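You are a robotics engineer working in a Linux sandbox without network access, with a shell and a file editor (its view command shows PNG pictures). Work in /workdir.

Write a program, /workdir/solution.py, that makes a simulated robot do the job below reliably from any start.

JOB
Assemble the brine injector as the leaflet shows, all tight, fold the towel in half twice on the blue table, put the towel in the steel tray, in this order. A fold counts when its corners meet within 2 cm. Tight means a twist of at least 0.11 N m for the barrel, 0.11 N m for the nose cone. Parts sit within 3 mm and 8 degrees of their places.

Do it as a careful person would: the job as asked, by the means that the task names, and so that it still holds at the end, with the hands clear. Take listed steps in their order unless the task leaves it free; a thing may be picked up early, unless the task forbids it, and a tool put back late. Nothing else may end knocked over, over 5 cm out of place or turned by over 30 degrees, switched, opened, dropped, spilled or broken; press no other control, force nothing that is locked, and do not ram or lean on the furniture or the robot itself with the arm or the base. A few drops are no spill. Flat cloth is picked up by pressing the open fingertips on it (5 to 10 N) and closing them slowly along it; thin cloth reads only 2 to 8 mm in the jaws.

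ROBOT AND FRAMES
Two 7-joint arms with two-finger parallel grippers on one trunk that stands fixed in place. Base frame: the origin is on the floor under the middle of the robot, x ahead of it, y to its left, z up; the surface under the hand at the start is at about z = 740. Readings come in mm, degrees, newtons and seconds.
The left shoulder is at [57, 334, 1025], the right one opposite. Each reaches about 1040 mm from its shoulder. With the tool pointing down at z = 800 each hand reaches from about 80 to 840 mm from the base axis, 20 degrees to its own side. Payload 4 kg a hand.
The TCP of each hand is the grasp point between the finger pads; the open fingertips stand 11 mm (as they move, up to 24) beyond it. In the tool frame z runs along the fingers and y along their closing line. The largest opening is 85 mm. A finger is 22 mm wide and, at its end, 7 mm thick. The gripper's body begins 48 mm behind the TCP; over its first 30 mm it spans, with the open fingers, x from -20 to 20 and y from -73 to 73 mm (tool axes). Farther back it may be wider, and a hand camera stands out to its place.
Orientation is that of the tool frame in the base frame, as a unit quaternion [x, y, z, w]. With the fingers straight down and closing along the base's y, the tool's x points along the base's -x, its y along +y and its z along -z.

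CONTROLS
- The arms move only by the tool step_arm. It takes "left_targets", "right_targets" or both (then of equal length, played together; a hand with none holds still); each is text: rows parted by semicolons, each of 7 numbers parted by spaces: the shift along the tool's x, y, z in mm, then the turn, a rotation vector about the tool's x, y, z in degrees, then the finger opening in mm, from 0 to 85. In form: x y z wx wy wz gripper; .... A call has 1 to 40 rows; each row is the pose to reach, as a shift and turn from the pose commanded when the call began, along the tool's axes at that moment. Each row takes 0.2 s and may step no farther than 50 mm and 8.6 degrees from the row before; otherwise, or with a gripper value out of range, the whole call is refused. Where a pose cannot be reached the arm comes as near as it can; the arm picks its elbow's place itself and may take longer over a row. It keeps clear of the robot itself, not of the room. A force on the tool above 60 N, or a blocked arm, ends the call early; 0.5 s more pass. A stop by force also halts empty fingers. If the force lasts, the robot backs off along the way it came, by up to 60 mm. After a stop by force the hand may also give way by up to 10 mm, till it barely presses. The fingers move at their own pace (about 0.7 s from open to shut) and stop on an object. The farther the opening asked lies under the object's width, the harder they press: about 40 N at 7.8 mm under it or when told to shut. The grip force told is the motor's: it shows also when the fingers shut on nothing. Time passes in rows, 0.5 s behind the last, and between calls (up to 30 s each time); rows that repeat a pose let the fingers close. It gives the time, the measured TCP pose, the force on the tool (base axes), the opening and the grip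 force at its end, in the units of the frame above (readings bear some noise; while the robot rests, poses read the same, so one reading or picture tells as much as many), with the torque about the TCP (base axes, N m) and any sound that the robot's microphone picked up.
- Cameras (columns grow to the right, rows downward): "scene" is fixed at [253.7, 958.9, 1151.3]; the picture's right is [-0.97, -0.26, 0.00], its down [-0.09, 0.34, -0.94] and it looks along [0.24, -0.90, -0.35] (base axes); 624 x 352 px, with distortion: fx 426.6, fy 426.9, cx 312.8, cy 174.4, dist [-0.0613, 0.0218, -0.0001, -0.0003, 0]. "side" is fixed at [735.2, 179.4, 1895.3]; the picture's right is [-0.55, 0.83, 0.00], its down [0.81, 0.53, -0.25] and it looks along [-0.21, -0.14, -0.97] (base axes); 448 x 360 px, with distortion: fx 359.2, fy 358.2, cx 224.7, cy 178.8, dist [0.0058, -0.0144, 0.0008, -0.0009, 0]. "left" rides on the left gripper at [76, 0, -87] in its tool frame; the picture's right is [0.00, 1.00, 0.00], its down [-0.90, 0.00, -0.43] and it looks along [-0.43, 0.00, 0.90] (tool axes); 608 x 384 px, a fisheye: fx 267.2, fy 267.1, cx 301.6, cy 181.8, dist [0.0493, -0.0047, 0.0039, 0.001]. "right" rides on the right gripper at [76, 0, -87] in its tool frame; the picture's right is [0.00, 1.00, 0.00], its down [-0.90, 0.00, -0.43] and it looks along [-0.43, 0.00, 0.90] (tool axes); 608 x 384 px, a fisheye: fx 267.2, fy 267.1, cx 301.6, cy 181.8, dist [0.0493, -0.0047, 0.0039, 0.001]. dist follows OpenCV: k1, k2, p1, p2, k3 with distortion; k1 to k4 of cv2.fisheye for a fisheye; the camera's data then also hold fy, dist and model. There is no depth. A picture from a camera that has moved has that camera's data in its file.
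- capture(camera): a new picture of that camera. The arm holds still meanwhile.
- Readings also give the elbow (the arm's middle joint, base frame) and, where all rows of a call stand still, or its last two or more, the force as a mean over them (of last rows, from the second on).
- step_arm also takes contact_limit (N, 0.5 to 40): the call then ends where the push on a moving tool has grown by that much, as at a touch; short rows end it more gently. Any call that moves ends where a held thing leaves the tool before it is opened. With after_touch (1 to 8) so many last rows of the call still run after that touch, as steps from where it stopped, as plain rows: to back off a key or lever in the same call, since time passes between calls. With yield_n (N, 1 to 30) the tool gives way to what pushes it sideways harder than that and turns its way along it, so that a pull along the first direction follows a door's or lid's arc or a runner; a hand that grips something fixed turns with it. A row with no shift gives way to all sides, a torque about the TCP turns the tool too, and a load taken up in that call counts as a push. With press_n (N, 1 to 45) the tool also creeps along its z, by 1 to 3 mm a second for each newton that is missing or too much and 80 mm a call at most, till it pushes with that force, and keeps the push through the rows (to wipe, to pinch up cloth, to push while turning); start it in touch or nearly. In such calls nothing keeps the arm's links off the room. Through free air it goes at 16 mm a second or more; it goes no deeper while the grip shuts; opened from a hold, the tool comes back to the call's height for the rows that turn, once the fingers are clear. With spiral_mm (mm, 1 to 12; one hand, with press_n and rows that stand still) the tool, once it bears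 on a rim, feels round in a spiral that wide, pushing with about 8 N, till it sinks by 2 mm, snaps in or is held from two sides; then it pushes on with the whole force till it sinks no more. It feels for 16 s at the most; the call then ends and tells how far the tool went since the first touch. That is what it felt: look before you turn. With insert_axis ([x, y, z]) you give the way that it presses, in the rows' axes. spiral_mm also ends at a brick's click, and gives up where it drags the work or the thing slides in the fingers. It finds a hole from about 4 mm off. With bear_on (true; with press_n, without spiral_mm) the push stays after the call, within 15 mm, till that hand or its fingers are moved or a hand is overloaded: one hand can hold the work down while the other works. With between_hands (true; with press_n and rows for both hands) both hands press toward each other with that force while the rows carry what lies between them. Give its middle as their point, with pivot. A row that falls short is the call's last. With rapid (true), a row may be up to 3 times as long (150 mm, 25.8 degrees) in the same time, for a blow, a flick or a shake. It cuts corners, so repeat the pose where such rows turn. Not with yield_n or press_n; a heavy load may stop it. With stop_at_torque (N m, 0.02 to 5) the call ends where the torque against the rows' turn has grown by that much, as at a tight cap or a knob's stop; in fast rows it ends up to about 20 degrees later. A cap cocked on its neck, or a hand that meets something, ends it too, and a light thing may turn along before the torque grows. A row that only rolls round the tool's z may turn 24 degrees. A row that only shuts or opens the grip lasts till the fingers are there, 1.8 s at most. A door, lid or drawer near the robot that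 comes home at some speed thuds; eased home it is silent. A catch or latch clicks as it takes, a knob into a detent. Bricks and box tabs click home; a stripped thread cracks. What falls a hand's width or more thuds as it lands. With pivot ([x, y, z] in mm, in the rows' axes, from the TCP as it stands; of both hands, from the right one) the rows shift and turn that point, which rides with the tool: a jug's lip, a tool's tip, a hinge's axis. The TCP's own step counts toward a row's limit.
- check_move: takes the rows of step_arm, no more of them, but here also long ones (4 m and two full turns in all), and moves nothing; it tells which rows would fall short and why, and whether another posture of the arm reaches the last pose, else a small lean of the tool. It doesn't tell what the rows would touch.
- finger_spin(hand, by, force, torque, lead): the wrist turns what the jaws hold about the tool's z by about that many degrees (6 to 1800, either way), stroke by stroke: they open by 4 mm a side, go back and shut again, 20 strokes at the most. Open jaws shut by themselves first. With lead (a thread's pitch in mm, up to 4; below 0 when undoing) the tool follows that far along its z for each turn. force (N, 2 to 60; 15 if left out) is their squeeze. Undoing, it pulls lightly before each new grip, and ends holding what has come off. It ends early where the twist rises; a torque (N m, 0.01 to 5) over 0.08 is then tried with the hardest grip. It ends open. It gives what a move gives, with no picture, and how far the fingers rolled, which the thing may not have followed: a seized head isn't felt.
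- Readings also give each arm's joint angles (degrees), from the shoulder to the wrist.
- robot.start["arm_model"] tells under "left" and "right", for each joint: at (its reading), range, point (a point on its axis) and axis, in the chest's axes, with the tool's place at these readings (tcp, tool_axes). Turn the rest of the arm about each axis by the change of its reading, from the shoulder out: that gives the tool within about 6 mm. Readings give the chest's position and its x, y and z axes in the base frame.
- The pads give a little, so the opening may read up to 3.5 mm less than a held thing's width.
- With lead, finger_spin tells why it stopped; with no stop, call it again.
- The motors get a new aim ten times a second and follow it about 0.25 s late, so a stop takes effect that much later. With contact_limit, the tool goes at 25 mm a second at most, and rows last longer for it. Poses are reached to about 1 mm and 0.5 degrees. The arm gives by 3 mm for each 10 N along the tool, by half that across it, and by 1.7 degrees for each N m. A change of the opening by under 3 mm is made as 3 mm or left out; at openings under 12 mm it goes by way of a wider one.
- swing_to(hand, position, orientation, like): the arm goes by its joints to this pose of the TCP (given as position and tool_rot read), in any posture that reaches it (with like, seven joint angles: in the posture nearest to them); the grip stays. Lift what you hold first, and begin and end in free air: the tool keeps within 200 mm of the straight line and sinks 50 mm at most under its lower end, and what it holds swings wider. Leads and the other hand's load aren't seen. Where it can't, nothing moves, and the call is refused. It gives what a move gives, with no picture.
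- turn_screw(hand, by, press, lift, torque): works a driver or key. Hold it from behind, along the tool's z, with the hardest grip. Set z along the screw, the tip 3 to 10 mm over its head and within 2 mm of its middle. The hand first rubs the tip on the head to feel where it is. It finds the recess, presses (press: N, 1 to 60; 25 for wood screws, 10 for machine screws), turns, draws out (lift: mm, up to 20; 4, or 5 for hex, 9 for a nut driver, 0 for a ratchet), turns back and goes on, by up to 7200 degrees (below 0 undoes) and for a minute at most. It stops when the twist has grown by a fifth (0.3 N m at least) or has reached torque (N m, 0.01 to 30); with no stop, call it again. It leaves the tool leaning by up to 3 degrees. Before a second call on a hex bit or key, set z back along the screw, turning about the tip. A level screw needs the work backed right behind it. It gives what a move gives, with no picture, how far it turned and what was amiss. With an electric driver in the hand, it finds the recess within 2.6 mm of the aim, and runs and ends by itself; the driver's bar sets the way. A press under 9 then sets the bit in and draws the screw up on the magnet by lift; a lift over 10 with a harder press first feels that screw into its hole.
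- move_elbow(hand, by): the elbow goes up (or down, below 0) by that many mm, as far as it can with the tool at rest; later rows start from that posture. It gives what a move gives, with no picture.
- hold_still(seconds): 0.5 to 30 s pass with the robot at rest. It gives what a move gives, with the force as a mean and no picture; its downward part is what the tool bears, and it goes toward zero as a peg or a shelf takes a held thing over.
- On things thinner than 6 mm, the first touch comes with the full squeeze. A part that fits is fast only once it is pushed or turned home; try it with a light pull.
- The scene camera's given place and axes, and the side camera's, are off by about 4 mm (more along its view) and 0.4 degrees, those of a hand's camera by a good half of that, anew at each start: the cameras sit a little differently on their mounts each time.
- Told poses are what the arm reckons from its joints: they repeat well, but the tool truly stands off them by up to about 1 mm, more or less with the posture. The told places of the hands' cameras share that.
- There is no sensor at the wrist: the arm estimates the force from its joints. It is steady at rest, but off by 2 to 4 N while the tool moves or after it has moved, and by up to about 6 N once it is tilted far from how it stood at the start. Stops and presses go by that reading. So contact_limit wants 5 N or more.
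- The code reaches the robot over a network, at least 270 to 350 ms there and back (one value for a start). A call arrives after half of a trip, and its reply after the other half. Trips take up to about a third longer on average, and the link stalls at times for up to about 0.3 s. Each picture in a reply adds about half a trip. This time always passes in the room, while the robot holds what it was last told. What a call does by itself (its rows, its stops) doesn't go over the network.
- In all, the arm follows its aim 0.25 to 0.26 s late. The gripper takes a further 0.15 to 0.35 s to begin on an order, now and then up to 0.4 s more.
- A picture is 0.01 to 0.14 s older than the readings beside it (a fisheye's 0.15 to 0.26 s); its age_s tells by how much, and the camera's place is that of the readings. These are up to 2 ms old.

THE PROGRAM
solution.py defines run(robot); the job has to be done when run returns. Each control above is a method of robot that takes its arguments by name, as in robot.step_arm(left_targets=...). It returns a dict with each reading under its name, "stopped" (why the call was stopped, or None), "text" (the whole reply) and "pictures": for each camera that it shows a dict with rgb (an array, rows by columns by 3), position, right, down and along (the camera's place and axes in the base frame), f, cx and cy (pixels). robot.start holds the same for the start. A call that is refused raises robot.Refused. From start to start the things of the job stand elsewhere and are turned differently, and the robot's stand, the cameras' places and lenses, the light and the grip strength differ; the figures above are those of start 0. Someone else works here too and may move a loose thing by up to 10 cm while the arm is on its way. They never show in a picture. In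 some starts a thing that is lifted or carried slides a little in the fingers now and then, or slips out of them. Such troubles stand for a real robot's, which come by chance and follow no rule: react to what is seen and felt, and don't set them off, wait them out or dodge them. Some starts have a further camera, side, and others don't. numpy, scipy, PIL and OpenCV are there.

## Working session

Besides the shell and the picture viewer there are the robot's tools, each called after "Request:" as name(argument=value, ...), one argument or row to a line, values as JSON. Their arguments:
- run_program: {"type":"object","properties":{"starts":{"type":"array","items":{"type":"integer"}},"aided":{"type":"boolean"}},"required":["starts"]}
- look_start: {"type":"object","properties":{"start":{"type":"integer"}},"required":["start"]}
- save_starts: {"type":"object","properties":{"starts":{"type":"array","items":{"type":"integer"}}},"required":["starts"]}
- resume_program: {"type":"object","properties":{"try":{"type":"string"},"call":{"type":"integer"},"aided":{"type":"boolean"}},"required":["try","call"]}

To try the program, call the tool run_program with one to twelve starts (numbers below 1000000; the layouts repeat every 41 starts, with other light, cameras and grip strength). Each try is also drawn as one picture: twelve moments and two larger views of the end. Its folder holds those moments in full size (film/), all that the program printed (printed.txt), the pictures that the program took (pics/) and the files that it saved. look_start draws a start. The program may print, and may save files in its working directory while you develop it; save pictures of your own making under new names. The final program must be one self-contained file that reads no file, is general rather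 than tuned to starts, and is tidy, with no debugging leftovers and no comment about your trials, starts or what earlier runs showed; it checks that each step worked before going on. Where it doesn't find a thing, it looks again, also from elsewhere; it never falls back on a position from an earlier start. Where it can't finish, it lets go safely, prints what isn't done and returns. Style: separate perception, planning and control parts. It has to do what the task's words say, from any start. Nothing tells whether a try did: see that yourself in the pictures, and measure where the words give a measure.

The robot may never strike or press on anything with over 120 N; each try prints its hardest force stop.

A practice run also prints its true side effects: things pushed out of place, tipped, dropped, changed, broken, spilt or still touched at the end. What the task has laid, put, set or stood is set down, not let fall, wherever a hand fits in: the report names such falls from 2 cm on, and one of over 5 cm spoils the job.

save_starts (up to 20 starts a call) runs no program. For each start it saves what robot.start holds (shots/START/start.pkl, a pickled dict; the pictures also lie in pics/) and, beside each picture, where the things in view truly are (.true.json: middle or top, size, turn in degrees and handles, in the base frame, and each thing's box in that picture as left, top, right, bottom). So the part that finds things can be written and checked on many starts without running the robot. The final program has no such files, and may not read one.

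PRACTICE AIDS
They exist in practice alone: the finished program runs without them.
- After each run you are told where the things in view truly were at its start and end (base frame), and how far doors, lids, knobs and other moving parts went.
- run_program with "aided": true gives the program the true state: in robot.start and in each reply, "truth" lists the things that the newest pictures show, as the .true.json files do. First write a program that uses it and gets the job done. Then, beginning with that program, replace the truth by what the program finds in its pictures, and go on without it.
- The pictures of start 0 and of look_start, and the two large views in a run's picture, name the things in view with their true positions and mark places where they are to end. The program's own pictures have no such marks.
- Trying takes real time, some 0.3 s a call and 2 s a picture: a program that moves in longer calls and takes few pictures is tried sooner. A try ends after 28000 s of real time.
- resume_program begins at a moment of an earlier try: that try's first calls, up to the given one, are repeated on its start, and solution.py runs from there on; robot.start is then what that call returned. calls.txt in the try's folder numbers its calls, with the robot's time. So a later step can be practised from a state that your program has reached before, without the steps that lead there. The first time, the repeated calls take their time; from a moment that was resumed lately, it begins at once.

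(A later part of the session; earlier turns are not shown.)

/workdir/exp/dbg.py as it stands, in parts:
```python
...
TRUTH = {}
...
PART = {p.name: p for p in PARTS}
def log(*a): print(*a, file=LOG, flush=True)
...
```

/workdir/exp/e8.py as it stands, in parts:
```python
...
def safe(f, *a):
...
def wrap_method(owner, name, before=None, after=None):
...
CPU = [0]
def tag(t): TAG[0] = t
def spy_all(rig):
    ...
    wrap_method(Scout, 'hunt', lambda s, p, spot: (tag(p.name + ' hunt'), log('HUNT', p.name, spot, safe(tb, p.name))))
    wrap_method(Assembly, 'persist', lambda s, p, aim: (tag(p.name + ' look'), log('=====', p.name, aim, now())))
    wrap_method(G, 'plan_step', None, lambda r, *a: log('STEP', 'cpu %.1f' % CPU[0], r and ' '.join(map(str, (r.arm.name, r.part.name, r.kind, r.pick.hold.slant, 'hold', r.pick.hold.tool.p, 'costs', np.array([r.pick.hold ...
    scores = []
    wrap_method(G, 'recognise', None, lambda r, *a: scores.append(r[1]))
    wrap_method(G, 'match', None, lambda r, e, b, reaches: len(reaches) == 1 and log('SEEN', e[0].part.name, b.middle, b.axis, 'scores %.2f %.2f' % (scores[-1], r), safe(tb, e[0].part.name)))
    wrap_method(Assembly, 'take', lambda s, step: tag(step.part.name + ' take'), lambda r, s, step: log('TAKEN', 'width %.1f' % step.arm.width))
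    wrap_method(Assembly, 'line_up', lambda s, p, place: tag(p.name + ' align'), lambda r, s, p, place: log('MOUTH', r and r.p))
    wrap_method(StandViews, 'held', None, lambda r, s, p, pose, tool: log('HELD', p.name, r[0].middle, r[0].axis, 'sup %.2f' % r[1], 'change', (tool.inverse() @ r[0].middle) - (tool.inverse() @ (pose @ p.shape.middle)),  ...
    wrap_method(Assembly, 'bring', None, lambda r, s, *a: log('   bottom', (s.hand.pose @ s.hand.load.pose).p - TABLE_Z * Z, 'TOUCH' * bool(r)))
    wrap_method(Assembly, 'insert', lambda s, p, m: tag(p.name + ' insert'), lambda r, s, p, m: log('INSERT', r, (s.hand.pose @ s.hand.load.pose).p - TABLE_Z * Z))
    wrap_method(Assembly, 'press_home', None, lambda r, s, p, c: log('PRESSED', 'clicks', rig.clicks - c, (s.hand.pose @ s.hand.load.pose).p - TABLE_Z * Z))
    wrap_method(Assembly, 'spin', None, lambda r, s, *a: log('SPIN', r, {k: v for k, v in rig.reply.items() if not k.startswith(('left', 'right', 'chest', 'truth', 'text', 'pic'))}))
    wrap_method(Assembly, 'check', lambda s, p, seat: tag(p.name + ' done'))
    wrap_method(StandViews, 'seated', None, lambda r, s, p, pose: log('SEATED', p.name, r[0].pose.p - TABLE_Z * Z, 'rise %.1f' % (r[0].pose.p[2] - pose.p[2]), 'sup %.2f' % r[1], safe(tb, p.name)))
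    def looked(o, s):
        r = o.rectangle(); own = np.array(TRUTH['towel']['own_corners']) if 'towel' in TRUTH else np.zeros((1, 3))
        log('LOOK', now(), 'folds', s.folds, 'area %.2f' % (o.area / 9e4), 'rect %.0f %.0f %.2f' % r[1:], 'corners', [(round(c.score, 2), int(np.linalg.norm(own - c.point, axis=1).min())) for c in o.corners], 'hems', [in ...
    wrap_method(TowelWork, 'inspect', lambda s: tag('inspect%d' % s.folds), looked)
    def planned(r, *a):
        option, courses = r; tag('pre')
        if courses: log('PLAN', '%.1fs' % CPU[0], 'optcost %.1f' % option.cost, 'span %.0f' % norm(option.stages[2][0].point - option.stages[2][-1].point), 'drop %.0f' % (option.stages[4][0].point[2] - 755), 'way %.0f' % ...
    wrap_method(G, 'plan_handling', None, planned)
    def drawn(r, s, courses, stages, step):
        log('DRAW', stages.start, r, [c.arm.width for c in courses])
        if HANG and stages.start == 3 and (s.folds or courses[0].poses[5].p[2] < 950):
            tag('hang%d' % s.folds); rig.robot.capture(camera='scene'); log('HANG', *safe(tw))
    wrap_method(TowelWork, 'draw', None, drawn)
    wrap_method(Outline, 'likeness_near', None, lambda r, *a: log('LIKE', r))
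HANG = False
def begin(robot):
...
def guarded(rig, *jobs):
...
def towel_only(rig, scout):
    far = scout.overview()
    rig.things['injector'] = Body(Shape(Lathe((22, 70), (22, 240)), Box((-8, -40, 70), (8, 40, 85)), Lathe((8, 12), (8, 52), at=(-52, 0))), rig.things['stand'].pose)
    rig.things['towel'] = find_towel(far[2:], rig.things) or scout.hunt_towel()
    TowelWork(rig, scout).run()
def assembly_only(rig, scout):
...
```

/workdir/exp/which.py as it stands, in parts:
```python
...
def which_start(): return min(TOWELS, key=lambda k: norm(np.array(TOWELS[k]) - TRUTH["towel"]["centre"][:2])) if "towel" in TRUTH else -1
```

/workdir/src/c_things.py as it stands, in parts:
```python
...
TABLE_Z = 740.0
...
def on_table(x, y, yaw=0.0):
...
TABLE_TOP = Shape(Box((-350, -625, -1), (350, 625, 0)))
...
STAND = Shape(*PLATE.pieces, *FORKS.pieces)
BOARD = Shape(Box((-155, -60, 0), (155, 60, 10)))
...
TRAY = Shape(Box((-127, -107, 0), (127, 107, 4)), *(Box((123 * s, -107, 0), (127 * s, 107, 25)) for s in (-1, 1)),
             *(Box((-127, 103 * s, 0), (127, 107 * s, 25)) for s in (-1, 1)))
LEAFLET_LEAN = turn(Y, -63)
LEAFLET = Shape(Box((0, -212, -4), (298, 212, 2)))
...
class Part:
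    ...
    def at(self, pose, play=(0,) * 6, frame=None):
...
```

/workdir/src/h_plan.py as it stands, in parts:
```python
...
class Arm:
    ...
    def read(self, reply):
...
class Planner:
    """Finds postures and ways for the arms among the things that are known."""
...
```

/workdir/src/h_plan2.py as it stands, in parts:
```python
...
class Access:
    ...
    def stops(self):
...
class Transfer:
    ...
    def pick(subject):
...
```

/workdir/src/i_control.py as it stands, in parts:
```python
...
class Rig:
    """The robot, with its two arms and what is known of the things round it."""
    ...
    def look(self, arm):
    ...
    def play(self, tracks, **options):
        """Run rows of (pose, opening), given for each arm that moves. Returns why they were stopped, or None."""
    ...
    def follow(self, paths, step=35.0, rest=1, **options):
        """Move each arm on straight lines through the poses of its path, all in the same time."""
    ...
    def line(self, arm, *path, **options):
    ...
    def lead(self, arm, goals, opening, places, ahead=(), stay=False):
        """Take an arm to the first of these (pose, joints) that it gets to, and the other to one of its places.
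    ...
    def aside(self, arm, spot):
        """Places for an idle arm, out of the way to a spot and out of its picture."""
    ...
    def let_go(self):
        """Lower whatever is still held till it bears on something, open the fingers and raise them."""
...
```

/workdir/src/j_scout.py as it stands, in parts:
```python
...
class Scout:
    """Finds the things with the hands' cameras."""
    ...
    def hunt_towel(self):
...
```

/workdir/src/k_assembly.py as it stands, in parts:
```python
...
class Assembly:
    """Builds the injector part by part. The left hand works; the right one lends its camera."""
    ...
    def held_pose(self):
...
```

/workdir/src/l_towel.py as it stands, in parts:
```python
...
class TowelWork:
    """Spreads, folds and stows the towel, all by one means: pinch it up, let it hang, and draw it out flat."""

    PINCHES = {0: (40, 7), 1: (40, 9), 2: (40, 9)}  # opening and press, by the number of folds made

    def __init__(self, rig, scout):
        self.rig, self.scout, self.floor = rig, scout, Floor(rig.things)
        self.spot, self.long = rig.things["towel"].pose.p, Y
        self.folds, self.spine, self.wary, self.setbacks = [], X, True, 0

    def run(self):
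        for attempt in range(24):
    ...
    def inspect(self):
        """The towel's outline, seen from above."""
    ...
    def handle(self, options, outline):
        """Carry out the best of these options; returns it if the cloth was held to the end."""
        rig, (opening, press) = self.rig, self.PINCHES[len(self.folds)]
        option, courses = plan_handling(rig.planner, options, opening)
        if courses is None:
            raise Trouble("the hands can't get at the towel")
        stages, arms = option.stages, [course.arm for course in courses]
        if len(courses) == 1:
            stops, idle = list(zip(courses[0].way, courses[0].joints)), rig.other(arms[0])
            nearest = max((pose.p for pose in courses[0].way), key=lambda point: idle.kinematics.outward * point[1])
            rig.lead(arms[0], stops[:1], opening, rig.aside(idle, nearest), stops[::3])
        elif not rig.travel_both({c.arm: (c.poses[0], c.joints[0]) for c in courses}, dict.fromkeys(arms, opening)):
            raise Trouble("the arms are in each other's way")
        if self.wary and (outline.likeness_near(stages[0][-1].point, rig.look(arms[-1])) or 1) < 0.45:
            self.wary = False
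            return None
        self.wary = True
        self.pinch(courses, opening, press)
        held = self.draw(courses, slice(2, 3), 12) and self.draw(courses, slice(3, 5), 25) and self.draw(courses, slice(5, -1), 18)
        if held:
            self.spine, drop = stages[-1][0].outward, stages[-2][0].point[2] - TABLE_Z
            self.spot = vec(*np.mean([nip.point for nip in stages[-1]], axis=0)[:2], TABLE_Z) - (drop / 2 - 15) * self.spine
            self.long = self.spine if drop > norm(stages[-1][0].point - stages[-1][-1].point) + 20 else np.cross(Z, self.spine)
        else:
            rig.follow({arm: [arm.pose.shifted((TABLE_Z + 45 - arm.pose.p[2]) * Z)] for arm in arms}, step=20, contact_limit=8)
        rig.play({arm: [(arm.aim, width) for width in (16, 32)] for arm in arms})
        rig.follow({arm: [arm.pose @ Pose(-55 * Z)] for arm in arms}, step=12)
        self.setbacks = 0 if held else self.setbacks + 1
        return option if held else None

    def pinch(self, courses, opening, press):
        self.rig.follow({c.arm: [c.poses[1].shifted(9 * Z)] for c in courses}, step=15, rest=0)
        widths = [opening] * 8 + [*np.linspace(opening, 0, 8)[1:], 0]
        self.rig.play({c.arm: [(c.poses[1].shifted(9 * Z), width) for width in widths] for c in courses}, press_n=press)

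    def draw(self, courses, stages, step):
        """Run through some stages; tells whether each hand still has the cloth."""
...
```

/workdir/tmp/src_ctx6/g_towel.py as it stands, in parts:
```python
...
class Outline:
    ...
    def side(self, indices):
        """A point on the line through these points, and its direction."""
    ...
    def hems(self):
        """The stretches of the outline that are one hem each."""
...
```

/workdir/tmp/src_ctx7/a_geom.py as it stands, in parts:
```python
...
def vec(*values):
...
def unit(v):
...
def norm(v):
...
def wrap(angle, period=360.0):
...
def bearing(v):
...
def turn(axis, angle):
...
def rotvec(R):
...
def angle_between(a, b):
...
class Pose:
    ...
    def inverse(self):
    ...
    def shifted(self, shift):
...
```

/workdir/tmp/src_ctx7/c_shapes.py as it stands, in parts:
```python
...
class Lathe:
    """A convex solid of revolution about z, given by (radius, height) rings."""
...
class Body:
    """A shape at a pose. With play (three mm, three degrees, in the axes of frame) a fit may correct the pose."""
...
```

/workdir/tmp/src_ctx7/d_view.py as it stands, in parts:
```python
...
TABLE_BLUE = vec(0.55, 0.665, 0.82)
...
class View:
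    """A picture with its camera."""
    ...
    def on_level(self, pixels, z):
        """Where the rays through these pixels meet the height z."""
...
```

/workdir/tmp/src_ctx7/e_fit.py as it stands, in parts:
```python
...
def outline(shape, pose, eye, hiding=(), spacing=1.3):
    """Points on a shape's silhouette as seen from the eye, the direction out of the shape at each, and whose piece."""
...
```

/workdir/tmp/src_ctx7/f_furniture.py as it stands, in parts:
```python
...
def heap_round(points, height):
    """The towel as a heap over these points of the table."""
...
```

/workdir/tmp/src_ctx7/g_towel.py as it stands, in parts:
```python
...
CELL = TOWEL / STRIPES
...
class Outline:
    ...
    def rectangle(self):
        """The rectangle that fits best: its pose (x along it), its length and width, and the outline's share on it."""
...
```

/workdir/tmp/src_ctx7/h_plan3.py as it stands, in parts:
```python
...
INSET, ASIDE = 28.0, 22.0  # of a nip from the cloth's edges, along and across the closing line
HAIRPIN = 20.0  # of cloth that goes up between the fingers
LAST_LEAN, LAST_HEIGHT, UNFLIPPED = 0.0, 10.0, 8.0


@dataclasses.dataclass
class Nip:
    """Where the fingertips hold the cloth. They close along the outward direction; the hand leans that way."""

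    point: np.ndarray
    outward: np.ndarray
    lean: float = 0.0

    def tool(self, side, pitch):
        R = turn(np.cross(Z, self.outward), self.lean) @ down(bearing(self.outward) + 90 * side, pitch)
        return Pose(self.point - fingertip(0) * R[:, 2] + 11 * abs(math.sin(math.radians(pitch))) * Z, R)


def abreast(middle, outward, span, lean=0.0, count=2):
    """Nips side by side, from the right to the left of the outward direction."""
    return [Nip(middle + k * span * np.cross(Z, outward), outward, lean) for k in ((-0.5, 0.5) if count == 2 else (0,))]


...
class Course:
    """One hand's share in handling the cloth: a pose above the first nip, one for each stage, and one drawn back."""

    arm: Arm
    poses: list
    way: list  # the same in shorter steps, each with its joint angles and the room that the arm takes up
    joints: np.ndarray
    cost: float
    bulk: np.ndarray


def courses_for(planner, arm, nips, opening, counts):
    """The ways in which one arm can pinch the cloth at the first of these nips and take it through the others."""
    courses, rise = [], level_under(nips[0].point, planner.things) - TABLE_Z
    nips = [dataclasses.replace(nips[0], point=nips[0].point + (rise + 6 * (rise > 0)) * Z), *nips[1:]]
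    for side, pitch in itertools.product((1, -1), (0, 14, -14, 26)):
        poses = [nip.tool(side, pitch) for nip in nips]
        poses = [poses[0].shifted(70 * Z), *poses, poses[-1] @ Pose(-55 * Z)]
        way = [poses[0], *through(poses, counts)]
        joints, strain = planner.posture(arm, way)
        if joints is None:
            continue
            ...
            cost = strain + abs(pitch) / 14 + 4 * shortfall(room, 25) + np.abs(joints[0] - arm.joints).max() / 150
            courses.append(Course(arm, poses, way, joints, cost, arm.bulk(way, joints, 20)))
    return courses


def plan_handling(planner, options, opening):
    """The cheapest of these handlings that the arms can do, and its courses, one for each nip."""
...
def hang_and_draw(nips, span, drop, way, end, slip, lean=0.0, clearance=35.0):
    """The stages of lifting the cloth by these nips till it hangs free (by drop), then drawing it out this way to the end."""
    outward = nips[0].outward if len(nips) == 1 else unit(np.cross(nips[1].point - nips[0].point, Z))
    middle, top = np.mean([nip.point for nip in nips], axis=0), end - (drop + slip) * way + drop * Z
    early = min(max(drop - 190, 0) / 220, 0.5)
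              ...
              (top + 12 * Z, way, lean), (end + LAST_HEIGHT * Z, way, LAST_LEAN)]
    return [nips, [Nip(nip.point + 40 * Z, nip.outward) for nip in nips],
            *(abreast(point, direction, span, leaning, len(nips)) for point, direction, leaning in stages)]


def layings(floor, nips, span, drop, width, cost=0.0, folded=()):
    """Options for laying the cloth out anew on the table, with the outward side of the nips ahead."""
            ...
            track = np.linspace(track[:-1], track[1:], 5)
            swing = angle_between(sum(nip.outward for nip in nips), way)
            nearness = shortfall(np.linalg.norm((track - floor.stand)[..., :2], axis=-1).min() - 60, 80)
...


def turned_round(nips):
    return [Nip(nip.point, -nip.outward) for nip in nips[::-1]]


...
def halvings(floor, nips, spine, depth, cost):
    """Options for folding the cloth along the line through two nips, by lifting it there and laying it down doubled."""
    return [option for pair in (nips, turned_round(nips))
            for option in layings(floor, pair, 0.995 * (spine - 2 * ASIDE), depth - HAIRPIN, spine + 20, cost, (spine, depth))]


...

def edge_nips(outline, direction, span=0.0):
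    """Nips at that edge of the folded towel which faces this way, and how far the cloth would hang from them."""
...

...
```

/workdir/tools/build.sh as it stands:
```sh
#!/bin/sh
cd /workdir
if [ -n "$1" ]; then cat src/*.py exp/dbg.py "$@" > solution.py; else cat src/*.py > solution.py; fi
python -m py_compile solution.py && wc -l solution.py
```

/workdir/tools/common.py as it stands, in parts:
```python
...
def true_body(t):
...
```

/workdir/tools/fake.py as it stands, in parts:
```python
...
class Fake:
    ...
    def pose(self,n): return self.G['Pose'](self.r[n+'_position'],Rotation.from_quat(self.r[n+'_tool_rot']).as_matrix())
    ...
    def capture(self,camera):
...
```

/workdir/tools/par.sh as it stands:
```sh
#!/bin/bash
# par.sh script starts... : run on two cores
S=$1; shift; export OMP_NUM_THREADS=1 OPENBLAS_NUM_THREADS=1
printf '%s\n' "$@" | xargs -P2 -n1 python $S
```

```bash
cd /workdir; cp -r src tmp/src_ctx8; python - <<'E'
import re
p='src/h_plan3.py'; s=open(p).read()
s=s.replace('''LAST_LEAN, LAST_HEIGHT, UNFLIPPED = 0.0, 10.0, 8.0
''','''LAST_LEAN, LAST_HEIGHT, UNFLIPPED = 0.0, 10.0, 8.0
SCOOP, SCOOP_LEAN, SWEEP = 32.0, 8.0, 1.0
''')
s=s.replace('''    lean: float = 0.0

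    def tool(self, side, pitch):''','''    lean: float = 0.0
    scoop: bool = False  # the outer finger starts beyond the cloth's edge, and sweeps all its layers up to the inner one

    def moved(self, shift):
        return dataclasses.replace(self, point=self.point + shift)

    def sweep(self):
        """Where the hand stands as it closes, for each mm that it is still open."""
        return self.scoop * (SWEEP * self.outward + math.sin(math.radians(self.lean)) * Z) / 2

    def tool(self, side, pitch):''')
s=s.replace('''@dataclasses.dataclass
class Handling:''','''def scoop_at(edge, outward):
    return Nip(edge - SCOOP * outward, outward, SCOOP_LEAN, True)


def front_of(nips):
    return nips[0].outward if len(nips) == 1 else unit(np.cross(nips[1].point - nips[0].point, Z))


@dataclasses.dataclass
class Handling:''')
s=s.replace('''    arm: Arm
    poses: list
    way: list  # the same''','''    arm: Arm
    sweep: np.ndarray
    poses: list
    way: list  # the same''')
s=s.replace('''    nips = [dataclasses.replace(nips[0], point=nips[0].point + (rise + 6 * (rise > 0)) * Z), *nips[1:]]''','''    nips = [nips[0].moved((rise + 6 * (rise > 0)) * Z), *nips[1:]]''')
s=s.replace('''poses = [poses[0].shifted(70 * Z), *poses,''','''poses = [poses[0].shifted(70 * Z + opening * nips[0].sweep()), *poses,''')
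s=s.replace("courses.append(Course(arm, poses,","courses.append(Course(arm, nips[0].sweep(), poses,")
s=s.replace('''    outward = nips[0].outward if len(nips) == 1 else unit(np.cross(nips[1].point - nips[0].point, Z))
    middle, top''','''    outward = front_of(nips)
    middle, top''')
s=s.replace('''    return [nips, [Nip(nip.point + 40 * Z, nip.outward) for nip in nips],
            *(abreast(point, direction, span, leaning, len(nips)) for point, direction, leaning in stages)]
''','''    twists = [turn(Z, nip.scoop * (bearing(nip.outward) - bearing(outward))) for nip in nips]
    return [nips, [nip.moved(40 * Z) for nip in nips],
            *([Nip(later.point, twist @ direction, leaning + nip.lean)
               for nip, twist, later in zip(nips, twists, abreast(point, direction, span, len(nips)))] for point, direction, leaning in stages)]
''')
s=s.replace('''def abreast(middle, outward, span, lean=0.0, count=2):''','''def abreast(middle, outward, span, count=2):''').replace("np.cross(Z, outward), outward, lean) for k","np.cross(Z, outward), outward) for k")
s=s.replace("swing = angle_between(sum(nip.outward for nip in nips), way)","swing = angle_between(front_of(nips), way)")
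s=s.replace("return [Nip(nip.point, -nip.outward) for nip in nips[::-1]]","return [nip if nip.scoop else Nip(nip.point, -nip.outward) for nip in nips[::-1]]")
s=s.replace('''    return [option for pair in (nips, turned_round(nips))
            for option in layings(floor, pair, 0.995 * (spine - 2 * ASIDE), depth - HAIRPIN, spine + 20, cost, (spine, depth))]''','''    span, drop = 0.995 * spine - sum(SCOOP if nip.scoop else ASIDE for nip in nips), depth - (8 if nips[0].scoop else HAIRPIN)
    return [option for pair in (nips, turned_round(nips)) for option in layings(floor, pair, span, drop, spine + 20, cost, (spine, depth))]''')
a=s.index("def edge_nips"); 
s=s[:a]+'''def edge_of(outline, direction):
    """That edge of the folded towel which faces this way: its middle, its outward direction and the towel's depth from it."""
    pose, *sizes, _ = outline.rectangle()
    outward, depth = max(((sign * pose.R[:, i], size) for i, size in enumerate(sizes) for sign in (1, -1)),
                         key=lambda side: side[0] @ direction)
    return pose.p + depth / 2 * outward, outward, depth


def second_folds(floor, outline, spine):
    """Options for the second fold; the last resort is to lay the towel elsewhere by the spine of its first."""
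    edge, outward, depth = edge_of(outline, spine)
    length = outline.rectangle()[1]
    nips = abreast(edge - INSET * outward, outward, length - 2 * ASIDE)
    return (halvings(floor, [scoop_at(edge, outward), scoop_at(edge - depth * outward, -outward)], depth, length / 2, 0)
            + layings(floor, nips, length - 2 * ASIDE, depth - INSET - 15, length + 20, 25))


def stowings(tray, outline, spine):
    """Options for drawing the folded towel into the tray by the spine of its last fold."""
    edge, outward, depth = edge_of(outline, spine)
    ways = [(sign * tray.pose.R[:, i], reach, 3.0 * i) for i, reach in enumerate((58, 52)) for sign in (1, -1)]
    return [Handling(hang_and_draw([scoop_at(edge, outward)], 0, depth - SCOOP, way, tray.pose.p + reach * way + 5 * Z, 30, 0, 55),
                     cost + angle_between(outward, way) / 60) for way, reach, cost in ways]
'''
open(p,'w').write(s)
p='src/l_towel.py'; s=open(p).read()
s=s.replace('''        self.rig.follow({c.arm: [c.poses[1].shifted(9 * Z)] for c in courses}, step=15, rest=0)
        widths = [opening] * 8 + [*np.linspace(opening, 0, 8)[1:], 0]
        self.rig.play({c.arm: [(c.poses[1].shifted(9 * Z), width) for width in widths] for c in courses}, press_n=press)''','''        widths = [opening] * 8 + [*np.linspace(opening, 0, 8)[1:], 0, 0]
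        tracks = {c.arm: [(c.poses[1].shifted(9 * Z + before * c.sweep), width) for before, width in itertools.pairwise(widths)] for c in courses}
        self.rig.follow({arm: [track[0][0]] for arm, track in tracks.items()}, step=15, rest=0)
        self.rig.play(tracks, press_n=press)''').replace("widths = [opening] * 8 + [*np.linspace(opening, 0, 8)[1:], 0, 0]","widths = [opening] * 9 + [*np.linspace(opening, 0, 8)[1:], 0]")
s=s.replace("self.spine, drop = stages[-1][0].outward,","self.spine, drop = front_of(stages[-1]),")
s=s.replace("PINCHES = {0: (40, 7), 1: (40, 9), 2: (40, 9)}","PINCHES = {0: (40, 7), 1: (40, 7), 2: (40, 7)}")
open(p,'w').write(s)

p='exp/e8.py'; s=open(p).read()
a=s.index("    wrap_method(StandViews, 'held'"); b=s.index("    wrap_method(Assembly, 'bring'")
s=s[:a]+"""    wrap_method(StandViews, 'held', None, lambda r, s, pose, tool: log('HELD', s.part.name, r[0].middle, r[0].axis, 'sup %.2f' % r[1], 'change', (tool.inverse() @ r[0].middle) - (tool.inverse() @ (pose @ s.part.shape.middle)), rotvec(tool.R.T @ r[0].pose.R @ pose.R.T @ tool.R), 'off', s.mouth() - r[0].pose.p, 'known', [round(getattr(k, 'support', -1), 2) for k in s.known], 'cpu %.1f' % CPU[0], safe(tb, s.part.name)))
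"""+s[b:]
s=s.replace("wrap_method(Assembly, 'press_home', None, lambda r, s, p, c: log('PRESSED', 'clicks', rig.clicks - c, (s.hand.pose @ s.hand.load.pose).p - TABLE_Z * Z))",
"""wrap_method(Assembly, 'press', None, lambda r, s, c: log('PRESSED', 'clicks', rig.clicks - c, s.hand.load and s.held_pose().p - TABLE_Z * Z))
    wrap_method(Assembly, 'press_down', lambda s, p, *a: (tag(p.name + ' pressdown'), log('PRESS DOWN')))
    wrap_method(Assembly, 'feel_for_way', lambda s, p, m: log('CAUGHT'), lambda r, s, p, m: log('FELT', r and r.p - m.p))
    wrap_method(Scout, 'mind_board', None, lambda r, *a: r or log('BOARD MOVED'))""")
s=s.replace("lambda r, s, p, pose: log('SEATED', p.name, r[0].pose.p - TABLE_Z * Z, 'rise %.1f' % (r[0].pose.p[2] - pose.p[2]), 'sup %.2f' % r[1], safe(tb, p.name))","lambda r, s, pose: log('SEATED', s.part.name, r[0].pose.p - TABLE_Z * Z, 'rise %.1f' % (r[0].pose.p[2] - pose.p[2]), 'sup %.2f' % r[1], safe(tb, s.part.name))")
a=s.index("    def looked("); b=s.index("    wrap_method(Outline, 'likeness_near'")
s=s[:a]+"""    def looked(o, s):
        log('LOOK', now(), 'folds', len(s.folds), 'area %.2f' % (o.area / 101500), 'rect %.0f %.0f %.2f' % o.rectangle()[1:], 'weaves', [(len(w.cells), w.last.astype(int).tolist(), w.hems.round(1).tolist()) for w in o.weaves[:2]], *safe(tw))
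    wrap_method(TowelWork, 'inspect', lambda s: tag('inspect%d' % len(s.folds)), looked)
    def planned(r, *a):
        option, courses = r; tag('pre')
        if courses and len(option.stages) > 4: log('PLAN', '%.1fs' % CPU[0], 'optcost %.1f' % option.cost, 'fold', np.array(option.folded), 'span %.0f' % norm(option.stages[2][0].point - option.stages[2][-1].point), 'drop %.0f' % (option.stages[4][0].point[2] - 752), 'lean %.0f' % option.stages[4][0].lean, 'front %.0f way %.0f' % (bearing(front_of(option.stages[0])), bearing(front_of(option.stages[-1]))), [(c.arm.name, round(float(c.cost), 1), c.poses[1].p.round().tolist(), round(angle_between(c.poses[1].R[:, 2], -Z))) for c in courses])
    wrap_method(G, 'plan_handling', None, planned)
    def drawn(r, s, courses, stages, step):
        log('DRAW', stages.start, r, [c.arm.width for c in courses])
        if HANG and len(courses[0].poses) > 6 and (stages.start == 3 and courses[0].poses[5].p[2] < 950 or stages.start == 5 and s.folds):
            tag('hang%d' % len(s.folds)); rig.robot.capture(camera='scene'); log('HANG', *safe(tw))
            if s.folds: rig.look(courses[0].arm)
    wrap_method(TowelWork, 'draw', None, drawn)
"""+s[b:]
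s=s.replace("    rig.things['towel'] = find_towel(far[2:], rig.things) or scout.hunt_towel()\n    TowelWork(rig, scout).run()","    rig.things.update({n: true_body(n) for n in PART if n in TRUTH})\n    rig.things['towel'] = find_towel(far[2:], rig.things) or scout.hunt_towel()\n    TowelWork(rig, scout).run()")
open(p,'w').write(s)
E
cat > exp/e10.py <<'E'
class TimeUp(BaseException): pass
def cap_time(rig, limit):
    old = Rig.call
    def call(self, *a, **k):
        if self.reply['t'] > limit: raise TimeUp()
        return old(self, *a, **k)
    Rig.call = call
def pinch_test(work, edge, outward, name, mode, opening, press, lean=0, sweep=1.0, gap=8):
    global SWEEP
    rig = work.rig; SWEEP = sweep
    nip = Nip(edge - ((1 + sweep) * opening / 2 - gap) * outward, outward, lean, True) if mode == 'x' else Nip(edge - gap * outward, np.cross(Z, outward))
    option, courses = plan_handling(Planner([rig.right], rig.things), [Handling([[nip], [nip.moved(60 * Z)], [nip.moved(10 * Z)]], 0)], opening)
    log('TEST', name, mode, opening, press, lean, sweep, gap, edge, courses and round(angle_between(courses[0].poses[1].R[:, 2], -Z)))
    if not courses: return
    c = courses[0]; stops = list(zip(c.way, c.joints))
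    rig.lead(c.arm, stops[:1], opening, rig.aside(rig.left, edge), stops, stay=True)
    work.pinch(courses, opening, press); w = c.arm.width
    work.draw(courses, slice(2, 3), 12); tag('test-' + name); rig.look(c.arm); rig.robot.capture(camera='scene')
    log('RESULT', name, mode, opening, press, lean, sweep, gap, 'width %.1f %.1f' % (w, c.arm.width), *safe(tw))
    work.draw(courses, slice(3, 4), 12); rig.play({c.arm: [(c.arm.aim, width) for width in (16, 32)]}); rig.line(c.arm, c.arm.pose @ Pose(-55 * Z), step=20)
TESTS = [('x', 40, 7, 8, 1), ('a', 40, 20, 0, 1, 22), ('x', 50, 7, 4, 1), ('a', 75, 10, 0, 1, 22), ('x', 40, 7, 16, 1), ('x', 70, 7, 4, 0), ('a', 22, 12, 0, 1, 22), ('x', 50, 12, 0, 1),
         ('x', 30, 7, 12, 2), ('a', 40, 32, 0, 1, 22), ('x', 40, 7, 28, 1), ('a', 40, 10, 0, 1, 3), ('x', 28, 7, 10, 1), ('a', 40, 4, 0, 1, 22)]
def tests_after_fold(first):
    def second(floor, outline, spine):
        work = WORK[0]; edge, out, depth = edge_of(outline, spine); L = outline.rectangle()[1]; side = np.cross(Z, out); mid = edge - depth / 2 * out
        spots = [('corner1', edge - depth * out + (L / 2 - 30) * side, -out), ('corner2', edge - depth * out - (L / 2 - 30) * side, -out), ('middle', edge - depth * out, -out),
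                 ('end1', mid + L / 2 * side + 25 * out, side), ('end2', mid - L / 2 * side + 25 * out, -side), ('spine', edge, out)]
        for i, (name, point, outward) in enumerate(spots):
            try: pinch_test(work, point, outward, name, *(TESTS[(first + i) % len(TESTS)] if name != 'spine' else [('x', 40, 7, 8, 1), ('a', 40, 10, 0, 1, 12)][first % 2]))
            except Trouble as e: log('TEST TROUBLE', e); work.rig.let_go()
        work.inspect(); raise TimeUp()
    globals()['second_folds'] = second
WORK = []
def run(robot):
    global HANG, LAST_LEAN, LAST_HEIGHT, UNFLIPPED, SCOOP_LEAN, SCOOP
    rig, scout = begin(robot); s = which_start(); log('START', s, time.time())
    if s == 40: return print(time.time())
    wrap_method(TowelWork, 'run', lambda w: WORK.append(w))
    tests, direct = {2: 0, 5: 5, 7: 10, 12: 1}, {16: (8, 40), 19: (14, 40), 4: (4, 40), 8: (8, 50)}
    try:
        if s in tests or s in direct:
            HANG = True; cap_time(rig, 430)
            if s in (5, 19): LAST_LEAN = -15
            if s in (7, 4): LAST_HEIGHT = 22
            if s in (12, 8): UNFLIPPED = -8
            if s in tests: tests_after_fold(tests[s])
            else:
                SCOOP_LEAN, opening = direct[s]; SCOOP = opening - 8; TowelWork.PINCHES.update({1: (opening, 7), 2: (opening, 7)})
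            guarded(rig, lambda: towel_only(rig, scout))
        else:
            cap_time(rig, 1000)
            if s == 1:
                old = Assembly.press
                Assembly.press = lambda self, clicks: None if self.hand.load else old(self, clicks)
            guarded(rig, lambda: assembly_only(rig, scout))
    except TimeUp:
        log('TIMEUP'); print('time up')
E
cat > tmp/fk2.py <<'E'
CLOTH={}
def render(pic,F):
    if not CLOTH: return pic["rgb"]
    v=View(pic); px=np.stack(np.meshgrid(np.arange(608),np.arange(384)),-1); P=v.on_level(px,742); q=CLOTH['pose'].inverse()@P; L,W=CLOTH['size']
    im=np.zeros((384,608,3))+v.table_colour; white=v.table_colour/TABLE_BLUE*0.85
    inside=(np.abs(q[...,0])<L/2)&(np.abs(q[...,1])<W/2)
    if CLOTH['cut']: inside&=(q[...,0]+q[...,1]<CLOTH['cut'])
    cell=CELL if CLOTH.get('long',L>W) else CELL[::-1]
    st=(np.abs((q[...,:2]+(L/2,W/2))%cell-cell/2)<4).any(-1)
    im[inside]=white; im[inside&st]=white*(0.85,0.3,0.3)
    return np.clip(im,0,255).astype(np.uint8)
_h=TowelWork.handle
def _handle(self,options,outline):
    n=len(self.folds)
    r=_h(self,options,outline)
    if r:
        span=norm(r.stages[-1][0].point-r.stages[-1][-1].point)
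        size=(r.folded[1]-8,r.folded[0]) if r.folded else (self.folds[-1][1]-8,self.folds[-1][0]) if n else (290,350) if span>270 else (350,290)
        CLOTH.update(pose=on_table(*self.spot[:2],bearing(self.spine)),size=size,cut=0)
    return r
TowelWork.handle=_handle
E
cat > tmp/fk3.py <<'E'
exec(open('/workdir/tmp/fk2.py').read())
def pickle_dump(*a): pass
pickle = type('P', (), {'dump': staticmethod(pickle_dump)})
def find_furniture(views):
    T = TRUTH; t = np.array(T['blue table']['top']); b = T['drying board']
    l = T.get('leaflet', {'yaw': -90, 'centre': t + [150, 80, 0]}); R = turn(Z, wrap(l['yaw'] + 90, 180))
    th = {'table top': Body(TABLE_TOP, Pose(t)), 'stand': Body(STAND, Pose(t + [-50, 245, 0]), colour='white'), 'board': Body(BOARD, on_table(*b['centre'][:2], b['yaw'] + 90)),
          'tray': Body(TRAY, on_table(*T['tray'].get('top', T['tray'].get('centre'))[:2], T['tray']['yaw'])), 'leaflet': Body(LEAFLET, Pose(vec(*l['centre'][:2], 740) - R @ vec(96, 0, 0), R @ LEAFLET_LEAN))}
    CLOTH.update(pose=on_table(*T['towel']['centre'][:2], 37 * SEED), size=(230, 220), cut=(-10, -120)[SEED % 2]); CLOTH['tray'] = th['tray']
    return {n: (b, 1) for n, b in th.items()}
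def find_tray(views): return CLOTH['tray'], 1
def camera_mount(*a): return Pose(np.zeros(3))
def refine(body, *a, **k): return body, 1
def find_towel(*a): return heap_round(np.array(TRUTH['towel']['centre']) + 95 * Lathe.CIRCLE, 55)
def search(part, *a): return true_body(part.name), 0.9
def recognise(part, views, spot, things, reach): return things[part.name], 0.9
class Evidence:
    def __init__(self, view, part, things): self.part = part
def match(*a): return 0.9
Scout.mind_board = lambda self, view: True
class StandViews:
    known = []
    def __init__(self, views, things, part, pose): self.things, self.part = things, part
    def mouth(self): return self.things['stand'].pose @ vec(self.part.place, 0, self.part.entry)
    def held(self, pose, tool): return self.part.at(pose), 0.9
    def seated(self, pose): return self.part.at(pose), 0.9
_take, _bring, _release, _press = Assembly.take, Assembly.bring, Assembly.release, Assembly.press
def take(self, step): self.rig.robot.robot.grip = step.pick.hold.width; self.part = step.part; return _take(self, step)
def release(self, arm, access): _release(self, arm, access); self.rig.robot.robot.grip = 2.5
def bring(self, pose, step, limit=6):
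    low = TABLE_Z + self.part.seat + 1 - pose.p[2]
    _bring(self, pose.shifted(max(low, 0) * Z), step, limit); return low > 0
def press(self, clicks): self.rig.clicks += (SEED % 2 == 0 or not self.hand.load)
Assembly.take, Assembly.bring, Assembly.release, Assembly.press = take, bring, release, press
E
tools/build.sh exp/e8.py exp/which.py exp/e10.py tmp/fk3.py && time tools/par.sh tools/fake.py 2 16 0 1
```

```text
3149 solution.py
time up
2 sim 159 cpu 9.1 swings 0 ['PRINT time up']
16 sim 136 cpu 11.1 swings 0 []
0 sim 562 cpu 24.7 swings 0 []
1 sim 621 cpu 24.8 swings 0 []
real	0m36.898s
user	1m8.583s
sys	0m2.169s
```

```bash
cd /workdir; grep -v '^  #' tmp/fake/16/log.txt | cut -c1-260; grep -v '^  #' tmp/fake/2/log.txt | cut -c1-150 | tail -32;  grep -E 'STEP|PRESS D|SPYERR|FAIL|PRINT|PLAN' tmp/fake/1/log.txt | cut -c1-220
```

```text
START 16 1798351297.4278076
FURN [('table top', [630.0, 25.0], 1.0), ('stand', [580.0, 270.0], 1.0), ('board', [490.0, 420.0], 1.0), ('tray', [459.0, -318.0], 1.0), ('leaflet', [638.0, 89.0], 1.0)]
LOOK t=9 folds 0 area 0.22 rect 142 132 0.51 weaves [(6, [3, 3], [[0.1, 0.5], [0.4, 0.0]])] own [[483, 4, 1], [581, -114, 1], [476, -88, 54], [389, 56, 3]] open 0.34 top 59.0 gaps [106, 107, 120, 153, 175, 256] 
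PLAN 3.3s optcost 36.3 fold [] span 102 drop 346 lean 30 front -128 way -90 [('left', 5.7, [463.0, 86.0, 767.0], 26), ('right', 4.0, [548.0, 19.0, 766.0], 14)]
LIKE 0.9829064525852509
DRAW 2 True [2.5, 2.5]
DRAW 3 True [2.5, 2.5]
DRAW 5 True [2.5, 2.5]
LOOK t=47 folds 0 area 0.98 rect 350 290 1.00 weaves [(56, [8, 7], [[1.0, 1.0], [1.0, 1.0]])] own [[483, 4, 1], [581, -114, 1], [476, -88, 54], [389, 56, 3]] open 0.34 top 59.0 gaps [106, 107, 120, 153, 175, 256] 
PLAN 0.1s optcost -1.9 fold [290. 175.] span 245 drop 155 lean 0 front 90 way 90 [('right', 1.3, [573.0, -108.0, 764.0], 0), ('left', 0.7, [327.0, -108.0, 764.0], 0)]
LIKE 0.9855239668281349
DRAW 2 True [2.5, 2.5]
DRAW 3 True [2.5, 2.5]
HANG own [[483, 4, 1], [581, -114, 1], [476, -88, 54], [389, 56, 3]] open 0.34 top 59.0 gaps [106, 107, 120, 153, 175, 256] 
DRAW 5 True [2.5, 2.5]
LOOK t=75 folds 1 area 0.48 rect 291 167 1.00 weaves [(24, [6, 4], [[0.0, 0.6], [0.8, 0.0]])] own [[483, 4, 1], [581, -114, 1], [476, -88, 54], [389, 56, 3]] open 0.34 top 59.0 gaps [106, 107, 120, 153, 175, 256] 
PLAN 1.8s optcost 0.0 fold [167.  145.5] span 102 drop 138 lean 8 front -0 way 0 [('right', 3.7, [439.0, -58.0, 767.0], 27), ('left', 4.4, [460.0, 51.0, 767.0], 27)]
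LIKE 0.991142872948314
DRAW 2 True [2.5, 2.5]
DRAW 3 True [2.5, 2.5]
HANG own [[483, 4, 1], [581, -114, 1], [476, -88, 54], [389, 56, 3]] open 0.34 top 59.0 gaps [106, 107, 120, 153, 175, 256] 
DRAW 5 True [2.5, 2.5]
HANG own [[483, 4, 1], [581, -114, 1], [476, -88, 54], [389, 56, 3]] open 0.34 top 59.0 gaps [106, 107, 120, 153, 175, 256] 
TRAY [ 459. -318.  740.] -88 1.00 [459.0, -318.0, 744.0]
LOOK t=109 folds 2 area 0.22 rect 166 137 1.00 weaves [(9, [3, 3], [[0.5, 0.0], [0.4, 0.4]])] own [[483, 4, 1], [581, -114, 1], [476, -88, 54], [389, 56, 3]] open 0.34 top 59.0 gaps [106, 107, 120, 153, 175, 256] 
PLAN 0.1s optcost 1.5 fold [] span 0 drop 110 lean 8 front -0 way -88 [('right', 2.2, [491.0, -5.0, 764.0], 8)]
LIKE 0.9882537450264004
DRAW 2 True [2.5]
DRAW 3 True [2.5]
HANG own [[483, 4, 1], [581, -114, 1], [476, -88, 54], [389, 56, 3]] open 0.34 top 59.0 gaps [106, 107, 120, 153, 175, 256] 
DRAW 5 True [2.5]
HANG own [[483, 4, 1], [581, -114, 1], [476, -88, 54], [389, 56, 3]] open 0.34 top 59.0 gaps [106, 107, 120, 153, 175, 256] 
TRAY [ 459. -318.  740.] -88 1.00 [459.0, -318.0, 744.0]
LOOK t=136 folds 2 area 0.20 rect 166 136 1.00 weaves [(9, [3, 3], [[0.5, 0.0], [0.4, 0.4]])] own [[483, 4, 1], [581, -114, 1], [476, -88, 54], [389, 56, 3]] open 0.34 top 59.0 gaps [106, 107, 120, 153, 175, 256] 
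END t=136 cpu 11
LOOK t=44 folds 0 area 0.94 rect 352 287 0.91 weaves [(53, [8, 7], [[0.8, 0.9], [0.7, 0.7]])] own [[520, -44, 2], [625, -146, 3], [541, -140, 55], [40
PLAN 0.1s optcost 6.4 fold [350. 145.] span 304 drop 125 lean 0 front -30 way 0 [('right', 0.7, [411.0, -206.0, 764.0], 0), ('left', 0.5, [565.0, 59.0
LIKE 0.9808678548971161
DRAW 2 True [2.5, 2.5]
DRAW 3 True [2.5, 2.5]
HANG own [[520, -44, 2], [625, -146, 3], [541, -140, 55], [400, -54, 3]] open 0.27 top 58.0 gaps [98, 111, 120, 146, 173, 243] 
DRAW 5 True [2.5, 2.5]
LOOK t=71 folds 1 area 0.46 rect 350 137 1.00 weaves [(24, [8, 3], [[0.5, 0.5], [1.0, 1.0]])] own [[520, -44, 2], [625, -146, 3], [541, -140, 55], [40
TEST corner1 x 40 7 8 1 8 [408.6  52.1 740. ] 8
DRAW 2 True [2.5]
RESULT corner1 x 40 7 8 1 8 width 2.5 2.5 own [[520, -44, 2], [625, -146, 3], [541, -140, 55], [400, -54, 3]] open 0.27 top 58.0 gaps [98, 111, 120, 1
DRAW 3 True [2.5]
TEST corner2 a 40 20 0 1 22 [ 408.9 -238.1  740. ] 0
DRAW 2 True [2.5]
RESULT corner2 a 40 20 0 1 22 width 2.5 2.5 own [[520, -44, 2], [625, -146, 3], [541, -140, 55], [400, -54, 3]] open 0.27 top 58.0 gaps [98, 111, 120,
DRAW 3 True [2.5]
TEST middle x 50 7 4 1 8 [408.8 -93.  740. ] 4
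DRAW 2 True [2.5]
RESULT middle x 50 7 4 1 8 width 2.5 2.5 own [[520, -44, 2], [625, -146, 3], [541, -140, 55], [400, -54, 3]] open 0.27 top 58.0 gaps [98, 111, 120, 14
DRAW 3 True [2.5]
TEST end1 a 75 10 0 1 22 [502.1  82.2 740. ] 0
DRAW 2 True [2.5]
RESULT end1 a 75 10 0 1 22 width 2.5 2.5 own [[520, -44, 2], [625, -146, 3], [541, -140, 55], [400, -54, 3]] open 0.27 top 58.0 gaps [98, 111, 120, 14
DRAW 3 True [2.5]
TEST end2 x 40 7 16 1 8 [ 502.4 -268.   740. ] None
TEST spine x 40 7 8 1 8 [545.7 -92.9 740. ] 8
DRAW 2 True [2.5]
RESULT spine x 40 7 8 1 8 width 2.5 2.5 own [[520, -44, 2], [625, -146, 3], [541, -140, 55], [400, -54, 3]] open 0.27 top 58.0 gaps [98, 111, 120, 146
DRAW 3 True [2.5]
LOOK t=159 folds 1 area 0.46 rect 350 137 1.00 weaves [(24, [8, 3], [[0.5, 0.5], [1.0, 1.0]])] own [[520, -44, 2], [625, -146, 3], [541, -140, 55], [4
TIMEUP
PRINT time up
STEP cpu 2.6 left plunger seat (270, 0) hold [  0.    0.  115.6] costs [0. 0. 0.] open 21.0 21.0 pick z [ 0.  0. -1.] place z [ 0.  0. -1.]
STEP cpu 0.7 left dose collar seat (0, 12) hold [-4.3  0.  31. ] costs [1.5 0.1 1.6] open 34.0 34.0 pick z [-0.1 -0.1 -1. ] place z [-0.  -0.2 -1. ]
STEP cpu 0.8 left return spring seat (0, -12) hold [ 4.1  0.  40.2] costs [0.6 0.  2.6] open 26.5 26.5 pick z [ 0.1  0.2 -1. ] place z [-0.  -0.2 -1. ]
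STEP cpu 3.5 left winged cap seat (90, 0) hold [ 0.   0.  25.2] costs [2.3 1.2 0. ] open 49.0 49.0 pick z [ 0.  0. -1.] place z [ 0.  0. -1.]
STEP cpu 0.3 left piston seat (0, 12) hold [-4.6  0.  29.9] costs [0.8 0.3 0. ] open 39.0 39.0 pick z [-0.2  0.1 -1. ] place z [ 0.2  0.  -1. ]
PRESS DOWN
STEP cpu 0.5 left barrel seat (0, -45) hold [13.1  0.  83.2] costs [1.3 0.4 0.9] open 46.0 46.0 pick z [-0.6 -0.4 -0.7] place z [ 0.7  0.2 -0.7]
STEP cpu 0.5 left nose cone seat (0, 0) hold [ 0.   0.  26.9] costs [0.4 0.2 1. ] open 54.0 54.0 pick z [ 0.  0. -1.] place z [ 0.  0. -1.]
STEP cpu 0.5 left needle seat (0, 0) hold [ 0.   0.  30.1] costs [0.4 0.  1.3] open 27.0 27.0 pick z [ 0.  0. -1.] place z [ 0.  0. -1.]
PRESS DOWN
STEP cpu 0.4 left needle guard seat (0, 90) hold [-19.6   0.   18.8] costs [2.5 1.6 0.7] open 27.0 27.0 pick z [ 0.  0. -1.] place z [ 0.9  0.5 -0. ]
PRESS DOWN
STEP cpu 0.7 left wide nozzle seat (0, 24) hold [-15.6   0.   32.8] costs [2.7 2.3 0.3] open 28.0 28.0 pick z [ 0.5  0.7 -0.4] place z [ 0.4  0.1 -0.9]
PRESS DOWN
```

```bash
cd /workdir; cat > /tmp/x.py <<'E'
def run(robot):
    rig, scout = begin(robot)
    guarded(rig, lambda: assembly_only(rig, scout), lambda: TowelWork(rig, scout).run())
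E
tools/build.sh exp/e8.py exp/which.py /tmp/x.py tmp/fk3.py && time tools/par.sh tools/fake.py $(seq 0 40) 2>&1 | cut -c1-300
```

```text
3095 solution.py
Still running in the background as job /tmp/bash_jobs.1000/659deb4bd0e4 (pid 8808).
```

```bash
cd /workdir; sed -n 1,125p src/h_plan.py
```

```text
# ---------------------------------------------------------------------------
# Planning: room for the arms
# ---------------------------------------------------------------------------

@functools.lru_cache(maxsize=64)
def hand_balls(opening):
    """The hand as rows of (x, y, z, radius) in the tool frame."""
    half, tip = opening / 2, fingertip(opening)
    knuckle = np.linspace((16, -80), (half + 8, tip - 42), 4)
    coupler = np.linspace((half + 25, tip - 47), (57 + opening / 10, -68 - opening / 5), 3)
    side = np.concatenate([
        lattice((-11, -5.5, 0, 5.5, 11), (half, half + 6.8), [tip], [0]),
        lattice((-7.8, -2.6, 2.6, 7.8), [half + 3.4], tip - vec(4, 10, 17, 25, 33), [3.4]),
        lattice((-4, 4), [half + 7], tip - vec(11.5, 19, 27, 35), [5.5]),
        lattice((-6, 6), half + vec(9, 16, 25), [tip - 43], [8]),
        [(x, y, z, 6) for x in (-13, 0, 13) for y, z in knuckle],
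        [(x, y, z, 9) for x in (-5, 5) for y, z in coupler],
        [(0, 10, -64, 16), (0, 24, -82, 21), (52, 27, -155, 22)]])
    middle = [(0, 0, -64, 16), (0, 0, -126, 43), (0, 0, -165, 42), (0, 0, -205, 48), (0, 0, -255, 48),
              (0, 0, -309, 52), (82, 0, -99, 26), (55, 0, -112, 18), (52, 0, -155, 22)]
    return np.concatenate([side, side * [1, -1, 1, 1], middle])


def placed(balls, p, R):
    """The balls at each of several poses."""
    centres = balls[:, :3] @ R.transpose(0, 2, 1) + p[:, None]
    return np.concatenate([centres, np.broadcast_to(balls[:, 3:], centres.shape[:2] + (1,))], -1)


def placed_at(balls, poses):
    return placed(balls, np.array([pose.p for pose in poses]), np.array([pose.R for pose in poses]))


def link_balls(skeleton):
    """Upper arm and forearm as balls, for rows of (shoulder, elbow, wrist)."""
    shares = np.linspace(0.2, 1, 6)[:, None]
    centres = np.concatenate([skeleton[:, [i]] + shares * (skeleton[:, [i + 1]] - skeleton[:, [i]]) for i in (0, 1)], 1)
    return np.concatenate([centres, np.full(centres.shape[:2] + (1,), 58.0)], -1)


def gaps(balls, bodies, limit=50.0):
    """Each ball's distance from the nearest of the bodies, up to a limit."""
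    x, y, z, radii = np.ascontiguousarray(balls.reshape(-1, 4).T)
    result, reach = np.full(len(radii), float(limit)), radii + limit
    for body in bodies:
        corners = body.pose @ body.shape.vertices
        near = np.flatnonzero(z - reach < corners[:, 2].max())
        for values, low, high in zip((x, y), corners.min(0), corners.max(0)):
            near = near[np.abs(values[near] - (low + high) / 2) < (high - low) / 2 + reach[near]]
        if len(near):
            distances = body.distance(np.stack([x[near], y[near], z[near]], -1)) - radii[near]
            result[near] = np.minimum(result[near], distances)
    return result.reshape(balls.shape[:-1])


class Arm:
    """One arm as last read. Its load is a body in the tool frame; its mount corrects the camera's told pose.

    Rows count from its aim: the pose that it was sent to, in part corrected by where it got."""

    def __init__(self, start, name):
        self.name, self.kinematics = name, Kinematics(start, name)
        self.opening, self.load, self.mount = 85.0, None, Pose(np.zeros(3))
        self.bound_for = []
        self.read(start)
        self.aim = self.pose

    def read(self, reply):
        self.pose = Pose(reply[self.name + "_position"], Rotation.from_quat(reply[self.name + "_tool_rot"]).as_matrix())
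        self.joints = np.array(reply[self.name + "_joint angles"], float)
        self.force = np.array(reply[self.name + "_ft_force"], float)
        self.width = float(reply[self.name + "_gripper_width"])

    @contextlib.contextmanager
    def imagined(self, pose, joints, bound_for=()):
        """Let the arm count as standing elsewhere for a while."""
        real, self.pose, self.joints, self.bound_for = (self.pose, self.joints, self.bound_for), pose, joints, bound_for
        try:
            yield
        finally:
            self.pose, self.joints, self.bound_for = real

    def balls(self):
        """The hand and its load in the tool frame."""
        hand = hand_balls(self.width)
        if self.load is None:
            return hand
        points = self.load.pose @ self.load.shape.samples(14)
        return np.concatenate([hand, np.pad(points, ((0, 0), (0, 1)))])

    def bulk(self, poses, joints, opening):
        """The whole arm, coarsely, at each of these poses."""
        side = opening / 2
        hand = np.concatenate([hand_balls(opening)[-8:], lattice([0], (-1, 1), [0], [0]) * (side + 8) + (0, 0, 2, 22),
                               lattice([0], (-1, 1), (-70, -32), [30]) * (1, 28 + side / 3, 1, 1)])
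        return np.concatenate([placed_at(hand, poses), link_balls(self.kinematics.forward(joints)[2])], 1)

    def claimed(self):
        """The room that the arm takes up where it is and where it is bound for."""
        return self.bulk(*zip((self.pose, self.joints), *self.bound_for), self.width).reshape(-1, 4)

    def sweep(self, start, end, step):
        """Tool positions, tool orientations and skeletons on the way through the joints between two (pose, joints)."""
        shares = spaced(0, 1, step / max(np.abs(end[1] - start[1]).max(), 16))[:, None]
        p, R, skeleton = self.kinematics.forward(start[1] + shares * (end[1] - start[1]))
        errors = [rotvec(R[i].T @ stop[0].R) for i, stop in ((0, start), (-1, end))]
        return (p + (1 - shares) * (start[0].p - p[0]) + shares * (end[0].p - p[-1]),
                R @ from_rotvec((1 - shares) * errors[0] + shares * errors[1]), skeleton)


def apart(balls, others):
    """For each row of both, the least distance between two sets of balls."""
    distances = np.linalg.norm(balls[:, :, None, :3] - others[:, None, :, :3], axis=-1)
    return (distances - balls[:, :, None, 3] - others[:, None, :, 3]).min((1, 2))


class Planner:
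    """Finds postures and ways for the arms among the things that are known."""

    MARGIN = 28.0

    def __init__(self, arms, things):
        self.arms, self.things = arms, things
```

```bash
cd /workdir; cat /tmp/bash_jobs.1000/659deb4bd0e4/stdout; ps aux | grep fake | head; ls -lt tmp/fake/*/log.txt | head -5
```

```text
3095 solution.py
agent     8815  0.0  0.1   5260  4172 ?        S    06:02   0:00 /bin/bash tools/par.sh tools/fake.py 0 1 2 3 4 5 6 7 8 9 10 11 12 13 14 15 16 17 18 19 20 21 22 23 24 25 26 27 28 29 30 31 32 33 34 35 36 37 38 39 40
agent     8819  0.0  0.0   3528  2384 ?        S    06:02   0:00 xargs -P2 -n1 python tools/fake.py
agent     8987  0.0  0.0   4320  2688 ?        S    06:17   0:00 grep fake
-rw-r--r-- 1 agent agent 60826 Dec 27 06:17 tmp/fake/13/log.txt
-rw-r--r-- 1 agent agent 42528 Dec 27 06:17 tmp/fake/15/log.txt
-rw-r--r-- 1 agent agent 44262 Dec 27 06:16 tmp/fake/14/log.txt
-rw-r--r-- 1 agent agent 43167 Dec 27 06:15 tmp/fake/12/log.txt
-rw-r--r-- 1 agent agent 44413 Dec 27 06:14 tmp/fake/11/log.txt
```

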